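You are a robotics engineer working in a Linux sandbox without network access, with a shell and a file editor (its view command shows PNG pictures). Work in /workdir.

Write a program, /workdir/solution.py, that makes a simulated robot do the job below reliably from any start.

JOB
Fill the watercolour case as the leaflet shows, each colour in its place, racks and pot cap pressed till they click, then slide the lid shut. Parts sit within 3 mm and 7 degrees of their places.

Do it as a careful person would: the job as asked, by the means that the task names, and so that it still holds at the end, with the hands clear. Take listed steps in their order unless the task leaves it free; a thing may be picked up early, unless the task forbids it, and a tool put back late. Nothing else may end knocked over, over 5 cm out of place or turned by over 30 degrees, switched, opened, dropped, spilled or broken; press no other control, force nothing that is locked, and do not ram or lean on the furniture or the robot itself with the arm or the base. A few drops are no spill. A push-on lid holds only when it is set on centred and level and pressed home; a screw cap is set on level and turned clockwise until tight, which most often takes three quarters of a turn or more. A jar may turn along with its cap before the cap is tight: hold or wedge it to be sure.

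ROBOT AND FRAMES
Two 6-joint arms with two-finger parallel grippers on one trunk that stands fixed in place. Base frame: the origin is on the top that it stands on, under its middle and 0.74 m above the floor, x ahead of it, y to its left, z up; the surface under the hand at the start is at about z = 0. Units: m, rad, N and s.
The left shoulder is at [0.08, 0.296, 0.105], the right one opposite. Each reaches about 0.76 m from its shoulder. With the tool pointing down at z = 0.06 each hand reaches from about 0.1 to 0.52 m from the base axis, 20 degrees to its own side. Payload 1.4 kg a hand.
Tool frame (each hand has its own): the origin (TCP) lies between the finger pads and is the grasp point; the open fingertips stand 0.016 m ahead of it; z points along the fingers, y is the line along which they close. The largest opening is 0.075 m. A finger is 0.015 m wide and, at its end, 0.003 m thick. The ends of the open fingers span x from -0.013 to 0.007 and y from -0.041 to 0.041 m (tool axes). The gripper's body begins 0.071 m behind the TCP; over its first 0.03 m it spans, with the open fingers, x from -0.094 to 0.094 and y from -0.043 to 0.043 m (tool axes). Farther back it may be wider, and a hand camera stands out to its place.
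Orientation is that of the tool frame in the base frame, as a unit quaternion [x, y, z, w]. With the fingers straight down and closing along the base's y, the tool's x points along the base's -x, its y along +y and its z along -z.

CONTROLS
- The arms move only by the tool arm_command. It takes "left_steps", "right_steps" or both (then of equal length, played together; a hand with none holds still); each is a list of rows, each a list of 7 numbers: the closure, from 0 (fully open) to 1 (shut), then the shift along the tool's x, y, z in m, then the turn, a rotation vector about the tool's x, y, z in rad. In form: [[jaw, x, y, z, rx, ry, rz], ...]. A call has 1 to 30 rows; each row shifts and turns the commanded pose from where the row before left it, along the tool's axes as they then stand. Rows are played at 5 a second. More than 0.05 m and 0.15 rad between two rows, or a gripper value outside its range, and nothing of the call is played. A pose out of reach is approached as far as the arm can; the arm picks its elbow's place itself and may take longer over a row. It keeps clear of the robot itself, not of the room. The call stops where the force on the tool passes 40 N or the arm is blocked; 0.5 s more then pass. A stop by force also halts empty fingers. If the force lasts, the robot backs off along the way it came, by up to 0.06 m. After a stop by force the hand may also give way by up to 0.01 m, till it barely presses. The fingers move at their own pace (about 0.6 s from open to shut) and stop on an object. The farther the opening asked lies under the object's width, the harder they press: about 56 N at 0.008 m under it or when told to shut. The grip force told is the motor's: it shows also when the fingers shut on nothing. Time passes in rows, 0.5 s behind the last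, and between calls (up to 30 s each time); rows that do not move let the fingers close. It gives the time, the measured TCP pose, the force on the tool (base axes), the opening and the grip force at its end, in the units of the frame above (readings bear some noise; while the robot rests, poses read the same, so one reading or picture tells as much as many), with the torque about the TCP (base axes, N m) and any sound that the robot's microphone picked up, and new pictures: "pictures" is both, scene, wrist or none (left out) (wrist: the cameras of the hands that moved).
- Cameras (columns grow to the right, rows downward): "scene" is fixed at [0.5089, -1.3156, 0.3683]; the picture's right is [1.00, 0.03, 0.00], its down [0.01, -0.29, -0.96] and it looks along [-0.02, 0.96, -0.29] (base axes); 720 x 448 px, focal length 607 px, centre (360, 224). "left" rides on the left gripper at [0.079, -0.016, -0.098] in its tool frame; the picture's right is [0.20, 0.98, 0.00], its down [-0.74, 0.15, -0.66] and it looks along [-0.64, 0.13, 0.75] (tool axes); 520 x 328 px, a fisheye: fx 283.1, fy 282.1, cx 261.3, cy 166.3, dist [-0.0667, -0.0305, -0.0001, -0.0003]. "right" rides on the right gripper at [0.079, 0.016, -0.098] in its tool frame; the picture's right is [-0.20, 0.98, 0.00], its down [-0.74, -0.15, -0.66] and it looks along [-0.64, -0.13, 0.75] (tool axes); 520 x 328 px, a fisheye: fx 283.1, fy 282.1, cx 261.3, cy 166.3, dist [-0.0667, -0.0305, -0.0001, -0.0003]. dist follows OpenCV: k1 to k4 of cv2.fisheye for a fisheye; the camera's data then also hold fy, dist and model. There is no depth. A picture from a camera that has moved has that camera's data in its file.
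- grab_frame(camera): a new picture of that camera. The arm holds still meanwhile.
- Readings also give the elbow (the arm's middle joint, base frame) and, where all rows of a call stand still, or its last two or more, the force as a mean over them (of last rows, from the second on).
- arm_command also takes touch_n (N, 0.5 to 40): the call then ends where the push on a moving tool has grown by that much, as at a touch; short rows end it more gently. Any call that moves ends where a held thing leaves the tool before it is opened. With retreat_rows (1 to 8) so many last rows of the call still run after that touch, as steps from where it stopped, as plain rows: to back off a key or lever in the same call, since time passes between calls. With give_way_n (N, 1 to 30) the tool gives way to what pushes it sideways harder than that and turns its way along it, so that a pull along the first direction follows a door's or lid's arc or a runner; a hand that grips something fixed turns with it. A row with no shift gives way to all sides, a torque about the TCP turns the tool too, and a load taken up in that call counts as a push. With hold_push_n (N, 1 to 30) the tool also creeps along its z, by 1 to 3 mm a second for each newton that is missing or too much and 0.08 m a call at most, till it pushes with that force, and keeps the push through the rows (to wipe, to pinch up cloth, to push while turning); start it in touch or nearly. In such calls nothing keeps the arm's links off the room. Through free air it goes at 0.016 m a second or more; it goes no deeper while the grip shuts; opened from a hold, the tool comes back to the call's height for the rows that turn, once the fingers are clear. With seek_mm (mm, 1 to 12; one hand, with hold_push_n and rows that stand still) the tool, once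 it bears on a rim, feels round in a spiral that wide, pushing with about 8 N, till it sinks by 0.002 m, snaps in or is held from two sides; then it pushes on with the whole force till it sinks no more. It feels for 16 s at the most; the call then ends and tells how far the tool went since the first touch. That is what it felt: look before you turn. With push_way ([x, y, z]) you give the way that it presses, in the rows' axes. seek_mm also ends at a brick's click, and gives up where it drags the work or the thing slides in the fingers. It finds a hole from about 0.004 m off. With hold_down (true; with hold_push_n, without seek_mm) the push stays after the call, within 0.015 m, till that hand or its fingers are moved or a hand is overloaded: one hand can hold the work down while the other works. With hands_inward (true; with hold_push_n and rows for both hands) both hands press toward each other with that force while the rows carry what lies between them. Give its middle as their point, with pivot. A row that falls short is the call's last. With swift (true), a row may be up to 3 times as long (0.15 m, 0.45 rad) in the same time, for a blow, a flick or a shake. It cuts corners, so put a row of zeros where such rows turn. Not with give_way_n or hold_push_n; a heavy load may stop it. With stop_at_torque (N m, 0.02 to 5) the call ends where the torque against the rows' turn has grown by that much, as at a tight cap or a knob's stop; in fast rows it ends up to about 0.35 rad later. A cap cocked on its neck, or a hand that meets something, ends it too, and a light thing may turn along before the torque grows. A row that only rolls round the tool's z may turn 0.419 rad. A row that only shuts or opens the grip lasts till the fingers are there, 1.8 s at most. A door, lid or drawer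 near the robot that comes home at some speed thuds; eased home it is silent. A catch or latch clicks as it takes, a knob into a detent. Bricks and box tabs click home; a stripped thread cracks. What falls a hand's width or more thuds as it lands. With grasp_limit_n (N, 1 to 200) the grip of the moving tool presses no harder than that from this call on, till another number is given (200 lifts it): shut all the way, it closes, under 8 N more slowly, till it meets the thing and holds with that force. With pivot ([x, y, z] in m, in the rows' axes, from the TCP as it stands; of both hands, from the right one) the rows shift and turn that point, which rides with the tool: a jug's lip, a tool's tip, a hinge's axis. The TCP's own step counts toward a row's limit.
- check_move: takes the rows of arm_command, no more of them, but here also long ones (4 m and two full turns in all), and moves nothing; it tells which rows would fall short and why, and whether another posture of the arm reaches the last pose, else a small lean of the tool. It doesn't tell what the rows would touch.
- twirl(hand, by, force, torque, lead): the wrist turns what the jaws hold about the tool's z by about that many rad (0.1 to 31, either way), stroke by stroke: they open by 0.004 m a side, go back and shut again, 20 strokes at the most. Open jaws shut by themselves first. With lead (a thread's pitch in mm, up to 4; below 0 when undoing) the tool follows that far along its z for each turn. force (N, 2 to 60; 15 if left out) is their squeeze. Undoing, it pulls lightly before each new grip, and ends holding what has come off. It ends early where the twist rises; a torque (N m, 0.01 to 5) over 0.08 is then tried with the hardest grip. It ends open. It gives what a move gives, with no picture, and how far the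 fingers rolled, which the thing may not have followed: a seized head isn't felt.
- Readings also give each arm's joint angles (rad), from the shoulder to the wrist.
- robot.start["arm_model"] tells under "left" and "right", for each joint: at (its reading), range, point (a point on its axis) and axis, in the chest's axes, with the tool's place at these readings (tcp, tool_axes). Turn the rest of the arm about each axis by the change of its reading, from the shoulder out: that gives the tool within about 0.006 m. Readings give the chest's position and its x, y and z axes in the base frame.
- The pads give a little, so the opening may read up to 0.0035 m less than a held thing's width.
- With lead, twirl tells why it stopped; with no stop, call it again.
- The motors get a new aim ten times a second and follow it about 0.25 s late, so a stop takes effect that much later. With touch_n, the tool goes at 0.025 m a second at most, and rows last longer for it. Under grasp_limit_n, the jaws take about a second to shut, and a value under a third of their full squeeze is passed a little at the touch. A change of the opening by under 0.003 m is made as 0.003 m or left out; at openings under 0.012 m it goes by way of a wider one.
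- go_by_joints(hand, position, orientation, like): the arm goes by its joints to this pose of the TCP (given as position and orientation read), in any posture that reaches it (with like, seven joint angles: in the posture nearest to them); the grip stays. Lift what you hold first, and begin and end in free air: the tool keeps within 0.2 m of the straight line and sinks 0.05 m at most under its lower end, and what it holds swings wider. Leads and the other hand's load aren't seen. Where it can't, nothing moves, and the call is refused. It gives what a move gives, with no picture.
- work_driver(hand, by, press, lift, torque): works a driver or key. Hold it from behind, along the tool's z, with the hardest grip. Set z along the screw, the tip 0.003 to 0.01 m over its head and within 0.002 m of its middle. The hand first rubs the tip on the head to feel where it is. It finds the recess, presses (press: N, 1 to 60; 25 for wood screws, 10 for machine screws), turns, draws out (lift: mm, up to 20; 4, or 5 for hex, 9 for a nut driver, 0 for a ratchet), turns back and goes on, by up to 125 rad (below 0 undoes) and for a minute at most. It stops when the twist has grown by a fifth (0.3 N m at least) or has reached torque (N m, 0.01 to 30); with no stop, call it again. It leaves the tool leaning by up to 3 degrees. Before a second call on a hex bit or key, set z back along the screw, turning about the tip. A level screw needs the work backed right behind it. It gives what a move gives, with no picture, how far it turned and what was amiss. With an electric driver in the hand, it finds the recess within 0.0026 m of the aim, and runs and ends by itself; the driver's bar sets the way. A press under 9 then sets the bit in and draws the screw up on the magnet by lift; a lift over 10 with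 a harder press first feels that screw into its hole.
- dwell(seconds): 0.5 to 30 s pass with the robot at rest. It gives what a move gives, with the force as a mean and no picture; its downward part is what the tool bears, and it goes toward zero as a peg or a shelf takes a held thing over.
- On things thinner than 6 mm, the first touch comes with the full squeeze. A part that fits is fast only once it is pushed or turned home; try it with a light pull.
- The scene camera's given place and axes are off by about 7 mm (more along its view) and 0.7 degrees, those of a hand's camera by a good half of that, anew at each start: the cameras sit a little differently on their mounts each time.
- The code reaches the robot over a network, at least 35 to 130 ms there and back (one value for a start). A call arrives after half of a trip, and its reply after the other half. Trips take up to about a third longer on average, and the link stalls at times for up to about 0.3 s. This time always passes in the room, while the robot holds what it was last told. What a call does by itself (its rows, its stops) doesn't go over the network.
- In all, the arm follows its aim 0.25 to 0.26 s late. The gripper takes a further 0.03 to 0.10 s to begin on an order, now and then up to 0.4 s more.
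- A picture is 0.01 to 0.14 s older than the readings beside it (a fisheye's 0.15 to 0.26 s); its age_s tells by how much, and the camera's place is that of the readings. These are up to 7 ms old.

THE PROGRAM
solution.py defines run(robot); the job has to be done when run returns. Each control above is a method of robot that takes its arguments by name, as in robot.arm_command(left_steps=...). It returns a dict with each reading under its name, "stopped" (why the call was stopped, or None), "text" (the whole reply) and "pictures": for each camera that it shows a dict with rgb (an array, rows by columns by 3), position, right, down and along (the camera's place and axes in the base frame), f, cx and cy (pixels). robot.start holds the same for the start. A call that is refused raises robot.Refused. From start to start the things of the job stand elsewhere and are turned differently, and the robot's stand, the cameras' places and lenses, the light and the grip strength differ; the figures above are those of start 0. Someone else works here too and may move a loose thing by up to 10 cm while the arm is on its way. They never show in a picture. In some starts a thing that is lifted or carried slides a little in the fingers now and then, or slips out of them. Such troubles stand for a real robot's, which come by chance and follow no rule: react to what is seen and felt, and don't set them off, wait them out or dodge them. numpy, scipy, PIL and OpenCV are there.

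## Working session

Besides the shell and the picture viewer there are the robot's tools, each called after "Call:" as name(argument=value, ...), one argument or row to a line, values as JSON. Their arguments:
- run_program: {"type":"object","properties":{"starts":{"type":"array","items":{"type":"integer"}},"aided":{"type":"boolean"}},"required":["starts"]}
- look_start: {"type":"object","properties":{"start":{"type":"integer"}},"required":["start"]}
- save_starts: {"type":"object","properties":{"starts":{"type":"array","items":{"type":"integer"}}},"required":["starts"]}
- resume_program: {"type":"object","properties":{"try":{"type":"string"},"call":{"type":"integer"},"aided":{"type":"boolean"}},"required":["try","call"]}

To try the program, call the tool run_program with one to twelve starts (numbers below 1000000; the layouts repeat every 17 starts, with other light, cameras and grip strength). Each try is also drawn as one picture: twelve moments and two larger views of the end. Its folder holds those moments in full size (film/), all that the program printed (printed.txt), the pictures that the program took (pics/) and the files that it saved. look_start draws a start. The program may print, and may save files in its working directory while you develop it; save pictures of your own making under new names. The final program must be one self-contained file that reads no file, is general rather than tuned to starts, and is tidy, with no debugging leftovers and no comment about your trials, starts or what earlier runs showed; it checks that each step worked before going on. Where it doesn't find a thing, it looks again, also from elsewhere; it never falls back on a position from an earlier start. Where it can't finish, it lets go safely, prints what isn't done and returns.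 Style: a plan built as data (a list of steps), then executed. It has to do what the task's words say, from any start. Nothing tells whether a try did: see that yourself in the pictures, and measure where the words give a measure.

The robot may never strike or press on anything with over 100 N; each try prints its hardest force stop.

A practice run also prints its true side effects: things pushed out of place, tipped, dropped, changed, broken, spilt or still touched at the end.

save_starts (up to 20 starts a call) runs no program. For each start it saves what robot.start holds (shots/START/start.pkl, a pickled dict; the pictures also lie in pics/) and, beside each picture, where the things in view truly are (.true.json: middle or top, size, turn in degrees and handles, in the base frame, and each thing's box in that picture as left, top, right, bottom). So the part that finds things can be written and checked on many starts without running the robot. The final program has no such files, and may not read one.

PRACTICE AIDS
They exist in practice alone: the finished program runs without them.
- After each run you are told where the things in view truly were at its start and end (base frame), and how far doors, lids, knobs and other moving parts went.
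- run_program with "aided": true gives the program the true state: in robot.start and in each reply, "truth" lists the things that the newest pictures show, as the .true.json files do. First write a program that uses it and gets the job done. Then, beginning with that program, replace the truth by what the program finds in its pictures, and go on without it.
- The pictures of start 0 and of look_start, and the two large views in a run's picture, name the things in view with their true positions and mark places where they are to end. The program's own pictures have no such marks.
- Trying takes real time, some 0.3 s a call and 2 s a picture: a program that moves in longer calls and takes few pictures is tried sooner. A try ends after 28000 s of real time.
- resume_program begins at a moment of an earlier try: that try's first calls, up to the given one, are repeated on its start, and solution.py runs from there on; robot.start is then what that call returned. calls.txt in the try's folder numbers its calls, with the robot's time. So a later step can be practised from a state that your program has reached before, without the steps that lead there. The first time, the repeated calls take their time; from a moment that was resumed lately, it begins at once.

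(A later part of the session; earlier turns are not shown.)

```bash
cd /workdir && cat > t168.py <<'E'
from dl import *
from lib import *
w=loadck('076_start226','t2');room=w.room;V,_=views_of('076_start226')
h=room.lost[0]
for c in (745,806,825,828):
    v=V[c];p=resting_part(room,PAN_KIND,levelled(h.T),[v]);print(c,'%.2f'%p.score,p.middle.round(4),p.tone,paint_at(v,PAN_KIND,h.T))
    T=sweep(v,pan_wire,h.T,.01,10,.015);f=close_fit(v,PAN_KIND,pan_wire,T,np.diag([.003,.003,.004,.004,.004,.05])**2,(6,4,2.5));print('   sweep %.2f'%f.score,f.T[:3,3].round(4))
p=resting_part(room,PAN_KIND,levelled(h.T),[V[c] for c in V if 709<=c<=834]);print(p.score,p.tone)
room.parts=[q for q in room.parts if q.seat is not None];print(merit(room,p),room.vacant(p),room.phantoms[-3:], {k:PAINTS[k] for k in ('brown','pink')})
E
python3 t168.py; grep -n "def unlike" -B2 -A28 src/f_parts.py
```

```text
745 0.51 [ 0.1456 -0.3403  0.0069] [10.1089  8.4774  7.5735] [9.6372 8.1107 7.2996]
   sweep 0.56 [ 0.1427 -0.3418 -0.0035]
806 0.62 [ 0.1457 -0.3409  0.0069] [10.7227  8.9483  8.1497] [10.1656  8.4912  7.7409]
   sweep 0.65 [ 0.1449 -0.3405 -0.0014]
825 0.23 [ 0.1461 -0.3407  0.007 ] [13.5988 12.0331 11.9194] [11.7129 10.3499 10.2643]
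   sweep 0.24 [ 0.1484 -0.3396  0.0032]
828 0.48 [ 0.1465 -0.34    0.0071] [12.7842 11.4749 10.9869] [10.8572  9.7568  9.3145]
   sweep 0.48 [ 0.1445 -0.3424 -0.0047]
0.4051723465458185 [12.7842 11.4749 10.9869]
0.3709411157784075 True [(<lib.Kind object at 0x7f1876558830>, array([ 0.2003, -0.286 ,  0.0056])), (<lib.Kind object at 0x7f1876558830>, array([ 0.2014, -0.3154,  0.007 ])), (<lib.Kind object at 0x7f1876558830>, array([ 0.071 , -0.6859,  0.0069]))] {'brown': (11.4, 9.4, 8.1), 'pink': (17.1, 13, 15)}
12-
13-
14:def unlike(tone, colour):
15-    """The squared distance of a tone from a colour, in units of what shade, which deepens it, and glare do to it."""
16-    seen, wanted = np.log(tone), np.log(colour)
17-    light = seen.mean(-1) - wanted.mean()
18-    hue = wanted - wanted.mean()
19-    off = seen - wanted - light[..., None]
20-    deeper = off @ unit(hue)
21-    return (((light + 0.05) / np.where(light < -0.05, 0.2, 0.14)) ** 2 + (norm(off) ** 2 - deeper ** 2) / 0.03 ** 2
22-            + ((deeper + 0.6 * norm(hue) * light) / (0.025 + 0.2 * norm(hue))) ** 2)
23-
24-
25-def match_paints(parts):
26-    """All different paints for the loose pans whose paint was seen, and how unlike these are in all."""
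27-    pans = [part for part in parts if part.paints and part.seat is None]
28-    names = [name for name in PAINTS if not any(part.colour == name for part in parts if part.seat is not None)]
29-    costs = np.reshape([np.minimum(unlike(pan.paints, PAINTS[name]), 60).mean() for pan in pans for name in names], (len(pans), len(names)))
30-    rows, columns = linear_sum_assignment(costs)
31-    return {pans[row]: names[column] for row, column in zip(rows, columns)}, costs[rows, columns].sum()
32-
33-
34-def upright(x, y, z):
35-    return (-x, -y, 0), (x, y, z)
36-
37-
38-def bars(x, y, low, high, rungs):
39-    """The corners of each bar of a level, ladder-like frame given in mm."""
40-    ends = [((-x, side), (x, side)) for side in (y, -y)] + [((rung, -y), (rung, y)) for rung in np.linspace(-x, x, rungs)]
41-    return [MM * box_corners((*np.subtract(a, 1.5), low), (*np.add(b, 1.5), high)) for a, b in ends]
42-
```

```bash
cd /workdir && cat > /tmp/e.py <<'E'
from ed import *
sub('src/i_find.py','''    """Add to the room's parts the missing ones that the views show among the points, in the case, or as in earlier hints."""
''','''    """Add to the room's parts those missing ones that the views show among the points, or in the case.

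    The hints are parts that fewer views have shown; they still count for something, since glare may hide a part.
    """
''')
sub('src/i_find.py','''[resting_part(room, hint.kind, levelled(hint.T), views) for hint in hints if hint.kind in kinds and not room.case.covers(hint)]''',
 '''[replace(hint, score=hint.score - 0.1) for hint in hints if hint.kind in kinds and not room.case.covers(hint)]''')
sub('src/k_handler.py','''case_views, room.lost, 0.35)''','''case_views, least=0.35)''')
sub('src/k_handler.py','''            room.parts = known
            find_parts(room, views, points, case_views, unclear + room.lost)
''','''            room.parts, hints = known, room.parts[len(known):]
            find_parts(room, views, points, case_views, hints)
''')
E
python3 /tmp/e.py; ./build.sh; sed -n 92,119p src/f_parts.py; W=170 ./ev.sh 076_start226 1152 1264 | tail -3; awk '$1>=1250 && $1<=1264' runs/076_start226/notes.txt | cut -c1-150 | tail -6; python3 vw.py 076_start226 1261 1264 -s 1 -c 3
```

```text
LOOK_ALIKES = ((LID_KIND,), (RACK_KIND,), (BRUSH_KIND,), (CAP_KIND,), (WELL_KIND, POT_KIND), (PAN_KIND,))


@dataclass(eq=False)
class Part:
    kind: Kind
    T: np.ndarray
    score: float = 0.0
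    tone: np.ndarray = None     # of its upper face, when it was found
    paints: list = field(default_factory=list)      # the tones that a pan's paint was seen in
    colour: str = None          # of that paint
    seat: np.ndarray = None     # its pose in the case, once it is there
    drags: int = 0              # how often it has been dragged

    @property
    def middle(self):
        return apply(self.T, self.kind.middle)

    def seated_wire(self, eye):
        """Its upper edges in the case's frame, as far as an eye sees them over the walls."""
        wire = self.kind.upper_wire(apply(inv(self.seat), eye))
        wire = np.c_[apply(self.seat, wire[:, :3]), wire[:, 3:6] @ self.seat[:3, :3].T, wire[:, 6]]
        return wire[~behind(wire[:, :3], eye, CASE_WALLS[:4])]

    def covers(self, other, margin=0.0):
        """Whether the middle of another thing lies within this one's outline."""
        return box_distance(apply(inv(self.T), other.middle)[:2], -self.kind.half[:2], self.kind.half[:2]) < margin

1152   again [(lid, (0.89)), (black, (0.61)), (brush, (0.73)), (cap, (0.93)), (well, (0.84)), (well, (0.76)), (pot, (0.63))] 17
1152 STEP brown pan
1264 TROUBLE brown pan the case is not where it was t5 1345s
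1252 relocate 0.27 n 409 [-2.5 -3.5 0.6 | 0.2 -0.5 2.2]
1252 relocate 0.21 n 410 [-6.8 -4.0 7.4 | 0.5 4.4 2.4]
1252 relocate 0.27 n 597 [-0.2 -4.9 -3.5 | 1.1 3.3 -1.7]
1264 case 0.71 n 639 [-4.2 -20.8 -0.4 | -0.4 0.4 -0.2]
1264 EXC 
1264 TROUBLE brown pan the case is not where it was t5 1345s
```

View /workdir/pics/a.png

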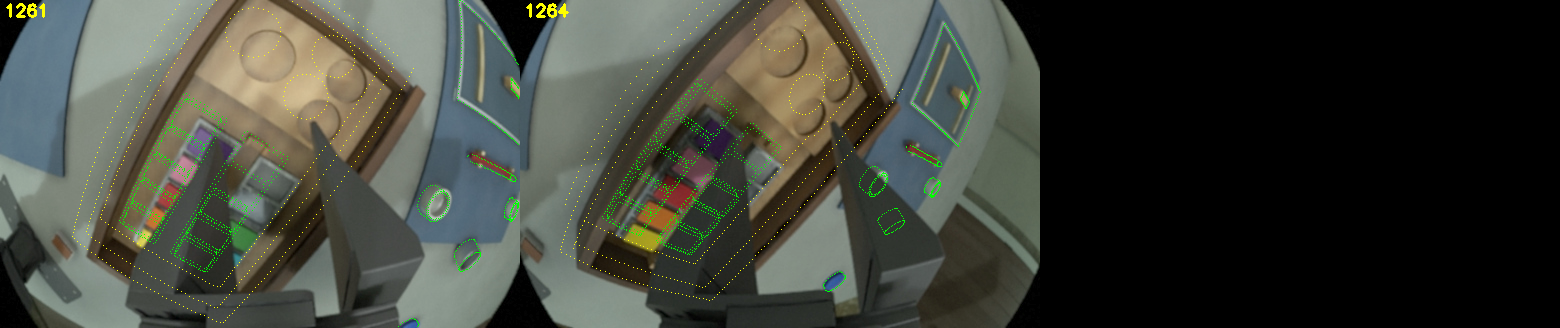

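```bash
cd /workdir && awk '$1>=1140 && $1<=1310' runs/076_start226/notes.txt | grep "relocate\|find_box\| case " | cut -c1-110; grep -n "def relocate" -A26 src/*.py | cut -d- -f3-
```

```text
1252 find_box case 0.83
1252 relocate 0.96 n 101 [-1.6 -5.7 -3.3 | 1.1 0.7 2.0]
1252 relocate 0.95 n 87 [-2.0 1.5 -1.1 | 0.1 -0.2 -0.3]
1252 relocate 0.89 n 148 [2.0 -1.3 -3.1 | -0.3 0.2 0.1]
1252 relocate 0.94 n 92 [3.6 22.4 -19.7 | -1.7 -0.4 -0.1]
1252 relocate 0.38 n 370 [0.8 -5.1 4.2 | 0.2 3.0 -1.3]
1252 relocate 0.27 n 409 [-2.5 -3.5 0.6 | 0.2 -0.5 2.2]
1252 relocate 0.21 n 410 [-6.8 -4.0 7.4 | 0.5 4.4 2.4]
1252 relocate 0.27 n 597 [-0.2 -4.9 -3.5 | 1.1 3.3 -1.7]
1264 case 0.71 n 639 [-4.2 -20.8 -0.4 | -0.4 0.4 -0.2]
1264 TROUBLE brown pan the case is not where it was t5 1345s
1289 find_box case 0.80
1289 relocate 0.90 n 104 [8.4 -7.6 -3.7 | -0.3 0.4 2.9]
1289 relocate 0.95 n 82 [-5.8 2.7 -0.9 | 0.1 -0.1 0.0]
1289 relocate 0.87 n 113 [2.9 -1.3 -1.8 | -0.3 0.5 -0.7]
1289 relocate 0.91 n 103 [-1.3 0.1 -1.7 | -0.6 0.6 0.5]
1289 relocate 0.73 n 426 [1.4 -1.0 -2.0 | -0.8 -0.3 0.1]
1289 relocate 0.77 n 369 [-2.0 1.5 -1.0 | -0.8 0.1 -0.1]
1289 relocate 0.72 n 501 [1.2 -0.5 -0.9 | -0.4 0.1 0.1]
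1289 relocate 0.72 n 472 [-1.0 -0.2 -0.5 | 0.1 0.6 0.0]
1301 case 0.72 n 504 [0.4 1.9 -0.8 | -0.4 0.8 -0.1]
1301 case 0.71 n 472 [2.3 -2.5 -3.5 | -1.3 0.2 0.1]
1301 case 0.80 n 605 [0.9 2.2 0.3 | -0.0 -0.0 -0.0]
1301 case 0.73 n 634 [-2.2 -0.7 -0.3 | -0.1 0.3 -0.1]
src/h_survey.py:99:def relocate(room, thing, views):
    """The pose of the case or of a board that may have been moved."""
    kind = thing.kind
    T = find_box(views, room.bench, kind, thing.T, *(0.2, 90) if kind is CASE_KIND else (0.1, 25))
    if T is None:
        raise Trouble(f"the {kind.name} was not found")
    for wire, doubt, reaches in ((kind.outline, 0.01, (24, 14, 8, 5)), (kind.wire, 0.003, (6, 4, 2.5))):
        for view in showing(views, T[:3, 3])[:4][::-1]:
            found = fit(view, wire, T, (doubt, doubt, 0.002, 0.01, 0.01, 6 * doubt), reaches)
            note("relocate %.2f n %d" % (found.score, found.count), between(T, found.T))
            if found.score > 0.4:
                T = level(found.T)
        if kind is CASE_KIND and wire is kind.outline:
            T = open_end(T, views)
    return T
```

```bash
cd /workdir && cat > /tmp/e.py <<'E'
from ed import *
sub('src/h_survey.py','''            if found.score > 0.4:
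                T = level(found.T)
        if kind is CASE_KIND''','''            if found.score > 0.4 and abs(found.T[2, 3]) < 0.01:
                T = level(found.T)
        if kind is CASE_KIND''')
E
python3 /tmp/e.py; ./build.sh; W=130 ./ev.sh 076_start227 478 482 | tail -3;  W=130 ./ev.sh 076_start227 483 520 | head -3; W=130 ./ev.sh 076_start227 640 700 | head -8; W=130 ./ev.sh 076_start227 1160 1260 | head -22;  W=130 ./ev.sh 076_start224 980 1030 | head -8; python3 vw.py 076_start227 482 647 1175 1209 -s 0.85 -c 4
```

```text
478 == red pan right True cost 0.5 r 0.24 tilt 30>30 w 30 c 0.0
482 spot pan red [0.13, 0.12] [12.0 -8.2 -0.9 | -0.0 0.0 4.6] tilt 0
482 TROUBLE red pan the pan is not where it was t3 506s
519 search 8 views; found [(black, (0.78)), (red, (0.77)), (teal, (0.75))] 18
519 STEP red pan
519 == red pan right True cost 1.1 r 0.22 tilt 30>30 w 30 c 0.0
641 spot pan purple [0.85, 0.55, 0.85] [-0.1 3.1 -1.7 | 0.7 -1.9 0.3] tilt 22
641   colour purple purple 1.7 [10.8  7.6 13.3]
644 drawn [-81.  -61.5  -0. ] [0.6 -9.5 -6.8 | -2.5 0.2 0.6] [1.5 2.  1.9]
647 spot pan purple [0.13] [-2.5 -7.9 0.0 | 0.0 0.0 23.9] tilt 0
647 TROUBLE purple pan the pan is not where it was t5 662s
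670 search 7 views; found [(purple, (0.78))] 18
670 STEP purple pan
670 == purple pan right False cost 0.1 r 0.20 tilt 7>8 w 20 c 0.0
1166 SITS pot [0.73, 0.81] [-0.2 -0.2 -1.9]
1166 STEP pot cap s18 1225s
1166 == drag cap gain 2.4 [-6.2 -0.   9. ] [-48.   83.1   0. ] tilt 50
1169 spot cap [0.90, 0.87] [0.3 -0.5 3.1 | -0.1 0.0 0.0] tilt 0
1172 drawn [-50.   88.1  -0. ] [-2.2 4.2 -9.8 | 1.4 1.1 0.1] [ 4.1 -2.6  1.6]
1175 spot cap [0.08] [-18.1 -19.7 -1.1 | -0.0 -0.0 -0.0] tilt 0
1175 TROUBLE pot cap the cap is not where it was t7 1236s
1200 search 8 views; found [(brush, (0.78)), (cap, (0.84))] 18
1200 STEP pot cap
1200 == drag cap gain 2.3 [-0. -0.  9.] [-92.7  24.8   0. ] tilt 40
1203 spot cap [0.82, 0.79] [0.6 -2.6 -0.4 | -0.1 -0.0 0.0] tilt 2
1206 drawn [-91.   28.3  -0. ] [1.6 2.8 -2.7 | -0.2 -0.1 0.7] [ 5.3 -3.1  1.2]
1209 spot cap [0.00] [-9.2 -15.2 0.0 | -0.0 -0.0 8.1] tilt 180
1209 TROUBLE pot cap the cap is not where it was t8 1262s
986 SITS well [0.87, 0.93] [-0.5  0.1 -0.3]
986 STEP outer well s16 1037s
986 == outer well right False cost 1.8 r 0.63 tilt 45>45 w 32 c 0.0
989 spot well [0.22] [-15.7 10.5 -0.4 | 0.1 -0.1 0.1] tilt 1
989 TROUBLE outer well the well is not where it was t6 1043s
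1014 search 8 views; found [(brush, (0.74)), (cap, (0.92)), (well, (0.76)), (pot, (0.58))] 18
1020   again [(lid, (0.87)), (brush, (0.74)), (cap, (0.92)), (well, (0.76)), (pot, (0.61))] 18
1020 STEP outer well
```

View /workdir/pics/a.png

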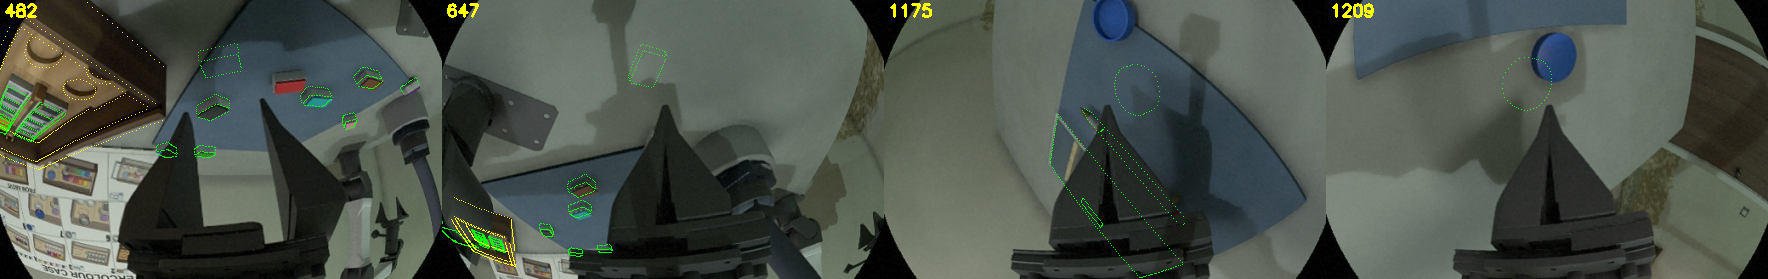

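```bash
cd /workdir && cat build.sh src/m_plan.py; sed -n 1,30p src/a_geometry.py; python3 -c "import pyflakes" ; python3 -c "import pycodestyle"; grep -c "note(" src/*.py; grep -n "truth\|\.force\b\|checkpoint\|traceback" src/*.py | grep -v "note(" 
```

```text
#!/bin/bash
# build.sh [extra files]: lib.py = all of src; solution.py = src + extras
cd /workdir; cat src/*.py > lib.py; cat src/*.py "$@" > solution.py


# ---------------------------------------------------------------- the job, in the leaflet's order

PLAN = [
    Step("look over the bench", Worker.look_over),
    Step("warm rack", Worker.install, RACK_KIND, Worker.corner_in, (*RACK_SEATS[0], 11), 2),
    Step("click the warm rack", Worker.click),
    Step("cool rack", Worker.install, RACK_KIND, Worker.corner_in, (*RACK_SEATS[1], 11), 2),
    Step("click the cool rack", Worker.click),
    *(Step(f"{colour} pan", Worker.install, PAN_KIND, Worker.tilt_in,
           (RACK_SEATS[k // 5][0] + CELL_PITCH * (k % 5 - 2), RACK_SEATS[k // 5][1], 14), 7, colour)
      for k, colour in enumerate(PAINTS)),
    Step("inner well", Worker.install, WELL_KIND, Worker.nudge_in, (*WELL_SEATS[0], 12.4), 6),
    Step("outer well", Worker.install, WELL_KIND, Worker.nudge_in, (*WELL_SEATS[1], 12.4), 6),
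    Step("pot", Worker.install, POT_KIND, Worker.nudge_in, (*POT_SEAT, 12.4), 6),
    Step("pot cap", Worker.install, CAP_KIND, Worker.nudge_in, (*POT_SEAT, 30.4), 6),
    Step("click the pot cap", Worker.click),
    Step("brush", Worker.install, BRUSH_KIND, Worker.lay_in, (-41.3, 0, 31), 4),
    Step("lid", Worker.install, LID_KIND, Worker.thread_in, (CASE_LENGTH + LID[0], 0, CASE_HEIGHT)),
    Step("shut the lid", Worker.shut),
    Step("put the board back", Worker.tidy),
    Step("take the hands away", Worker.rest),
]
TRIES = 12


def work(worker):
    """Do the first step that isn't done, over and over, till none is left or one has failed too often."""
    failures, troubled = Counter(), False
    while (steps := [step for step in PLAN if step.name not in worker.done]) and failures[steps[0].name] < TRIES:
        step = steps[0]
        try:
            if troubled:
                worker.recover(everywhere=failures[step.name] % 3 == 2)
            note("STEP", step.name, None if troubled else checkpoint(worker, "s%d" % PLAN.index(step)))
            worker.done[step.name], troubled = step.action(worker, step), False
        except Exception as trouble:
            note("EXC", "" if isinstance(trouble, Trouble) else traceback.format_exc(limit=-3))
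            print(f"{step.name}: {trouble}")
            note("TROUBLE", step.name, trouble, checkpoint(worker, "t%d" % sum(failures.values())))
            failures[step.name] += 1
            troubled = True
    return steps


def run(robot):
    worker = Worker(robot)
    left = work(worker)
    if left:
        worker.give_up()
    print("Not done: " + ", ".join(step.name for step in left) if left else "The case is filled and shut.")
"""Fill the watercolour case as its leaflet shows and slide the lid shut.

The hand cameras do the measuring: wire models of the case and its parts are fitted to the edges
in their pictures, which also calibrates the soft arms. The job is the list PLAN at the end.
Poses are 4 x 4 matrices in the base frame; a part's origin is the middle of its underside.
"""
from collections import Counter
from contextlib import suppress
from copy import copy
from dataclasses import dataclass, field, replace
from functools import cache

import cv2
import numpy as np
from scipy.linalg import block_diag
from scipy.optimize import linear_sum_assignment
from scipy.sparse import csr_matrix
from scipy.sparse.csgraph import dijkstra
from scipy.spatial.transform import Rotation

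MM = 0.001
DEG = np.pi / 180
UP = np.array([0.0, 0.0, 1.0])


class Trouble(Exception):
    """A step did not work out."""


class Shortfall(Trouble):
src/a_geometry.py:0
src/b_vision.py:0
src/c_scene.py:1
src/d_arm.py:1
src/e_calibration.py:0
src/f_parts.py:0
src/g_room.py:0
src/h_survey.py:1
src/i_find.py:0
src/j_grasps.py:0
src/j_slides.py:1
src/k_handler.py:22
src/l_worker.py:15
src/m_plan.py:3Traceback (most recent call last):
  File "<string>", line 1, in <module>
    import pyflakes
ModuleNotFoundError: No module named 'pyflakes'
Traceback (most recent call last):
  File "<string>", line 1, in <module>
    import pycodestyle
ModuleNotFoundError: No module named 'pycodestyle'
```

```bash
cd /workdir && cat > final.py <<'E'
# final.py: src without its log statements -> final_solution.py, with a lint
import ast, glob, re, builtins, symtable
src = ''.join(open(f).read() for f in sorted(glob.glob('src/*.py')))
drop = set()
for n in ast.walk(ast.parse(src)):
    if isinstance(n, ast.Expr) and isinstance(n.value, ast.Call) and getattr(n.value.func, 'id', '') == 'note':
        drop |= set(range(n.lineno, n.end_lineno + 1))
out = ''.join(l for k, l in enumerate(src.splitlines(True), 1) if k not in drop)
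open('final_solution.py', 'w').write(out)
tree = ast.parse(out)
top = symtable.symtable(out, 'x', 'exec'); defined = {s.get_name() for s in top.get_symbols() if s.is_assigned() or s.is_imported() or s.is_namespace()}
used = {n.id for n in ast.walk(tree) if isinstance(n, ast.Name) and isinstance(n.ctx, ast.Load)}
def walk(t):
    for s in t.get_symbols():
        if s.is_global() and s.is_referenced() and s.get_name() not in defined and not hasattr(builtins, s.get_name()): print('undefined', t.get_name(), s.get_name())
    for c in t.get_children(): walk(c)
walk(top)
print('unused globals', sorted(defined - used))
for f in ast.walk(tree):
    if isinstance(f, ast.FunctionDef):
        loads = {n.id for n in ast.walk(f) if isinstance(n, ast.Name) and isinstance(n.ctx, ast.Load)}
        stores = {n.id for n in ast.walk(f) if isinstance(n, ast.Name) and isinstance(n.ctx, ast.Store)} | {a.arg for a in f.args.args}
        u = stores - loads - {'_', 'self', 'up', 'step'}
        if u: print('unused in', f.name, u)
attrs = {n.attr for n in ast.walk(tree) if isinstance(n, ast.Attribute) and isinstance(n.ctx, ast.Load)}
print('unused methods', [f.name for c in ast.walk(tree) if isinstance(c, ast.ClassDef) for f in c.body if isinstance(f, ast.FunctionDef) and f.name not in attrs and f.name[0] != '_'])
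print('unread attrs', {n.attr for n in ast.walk(tree) if isinstance(n, ast.Attribute) and isinstance(n.ctx, ast.Store)} - attrs)
print(len(out.splitlines()), 'lines; longest', max(map(len, out.splitlines())), '; over 140:', sum(len(l) > 140 for l in out.splitlines()))
print([l.strip() for l in out.splitlines() if re.search(r'truth|\.force\b|checkpoint|traceback|open\(', l)])
E
python3 final.py
```

```text
unused globals ['leaflet_wire']
unused in leaflet_wire {'eye'}
unused in rack_wire {'eye'}
unused methods []
unread attrs {'reply'}
3234 lines; longest 147 ; over 140: 10
[]
```

```bash
cd /workdir && grep -n "leaflet_wire" src/*.py dev.py; grep -n "\.reply" src/*.py | grep -v "note("; cat > /tmp/e.py <<'E'
from ed import *
sub('src/b_vision.py','''def leaflet_wire(eye, up=UP):
    return loop(leaflet_corners(), BRIGHT, 8)


''','')
sub('src/d_arm.py','''        self.motor, self.reply = motor, reply
        self.gap = reply[self.name + "_finger_gap"]
''','''        self.motor, self.gap = motor, reply[self.name + "_finger_gap"]
''')
sub('dev.py','''_follow = Arm.follow
''','''_read = Arm.read
def _spied_read(arm, reply):
    _read(arm, reply); arm.reply = reply
Arm.read = _spied_read
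_follow = Arm.follow
''')
E
python3 /tmp/e.py; python3 final.py; ./build.sh dev.py x20.py; python3 - <<'E'
import solution
from dl import *
from lib import *
w=loadck('076_start227','t0');room=w.room
w=loadck('076_start224','s11');room=w.room;part=[p for p in room.parts if p.colour=='teal'][0]
d=best_drag(room,w.hands,part,lambda P:remoteness(room,w.hands,part.kind,P)+.8*uneven(room,part.kind,P));print(d.way,d.gain)
spot=apply(inv(part.T)@d.tool,fingertip(d.tool));start=apply(d.tool,fingertip(d.tool))
print([apply(room.settled(part.kind, levelled(dragged(part, start, way))), spot)[2].round(4) for way in np.outer(np.linspace(0,1,5),d.way)])
for run,ck,col in (('076_start227','s9','purple'),('076_start226','s9','purple')):
    w=loadck(run,ck);room=w.room;part=[p for p in room.parts if p.colour==col][0]
    d=best_drag(room,w.hands,part,lambda P:remoteness(room,w.hands,part.kind,P)+.8*uneven(room,part.kind,P));print(part.middle,part.T[:3,2],d and (d.way,d.gain))
E
```

```text
src/b_vision.py:216:def leaflet_wire(eye, up=UP):
src/d_arm.py:53:        self.motor, self.reply = motor, reply
unused globals []
unused in rack_wire {'eye'}
unused methods []
unread attrs set()
3229 lines; longest 147 ; over 140: 10
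[]
[0.0509 0.0509 0.    ] 2.006437505917761
[np.float64(0.0189), np.float64(0.02), np.float64(0.02), np.float64(0.02), np.float64(0.02)]
[ 0.0299 -0.0913  0.0125] [-0.2473  0.2528  0.9354] (array([ 0.058 , -0.0155,  0.    ]), np.float64(1.4441234575483788))
[ 0.146  -0.2334  0.009 ] [-0.2497 -0.3233  0.9128] (array([0.0509, 0.0509, 0.    ]), np.float64(2.177447953021326))
```

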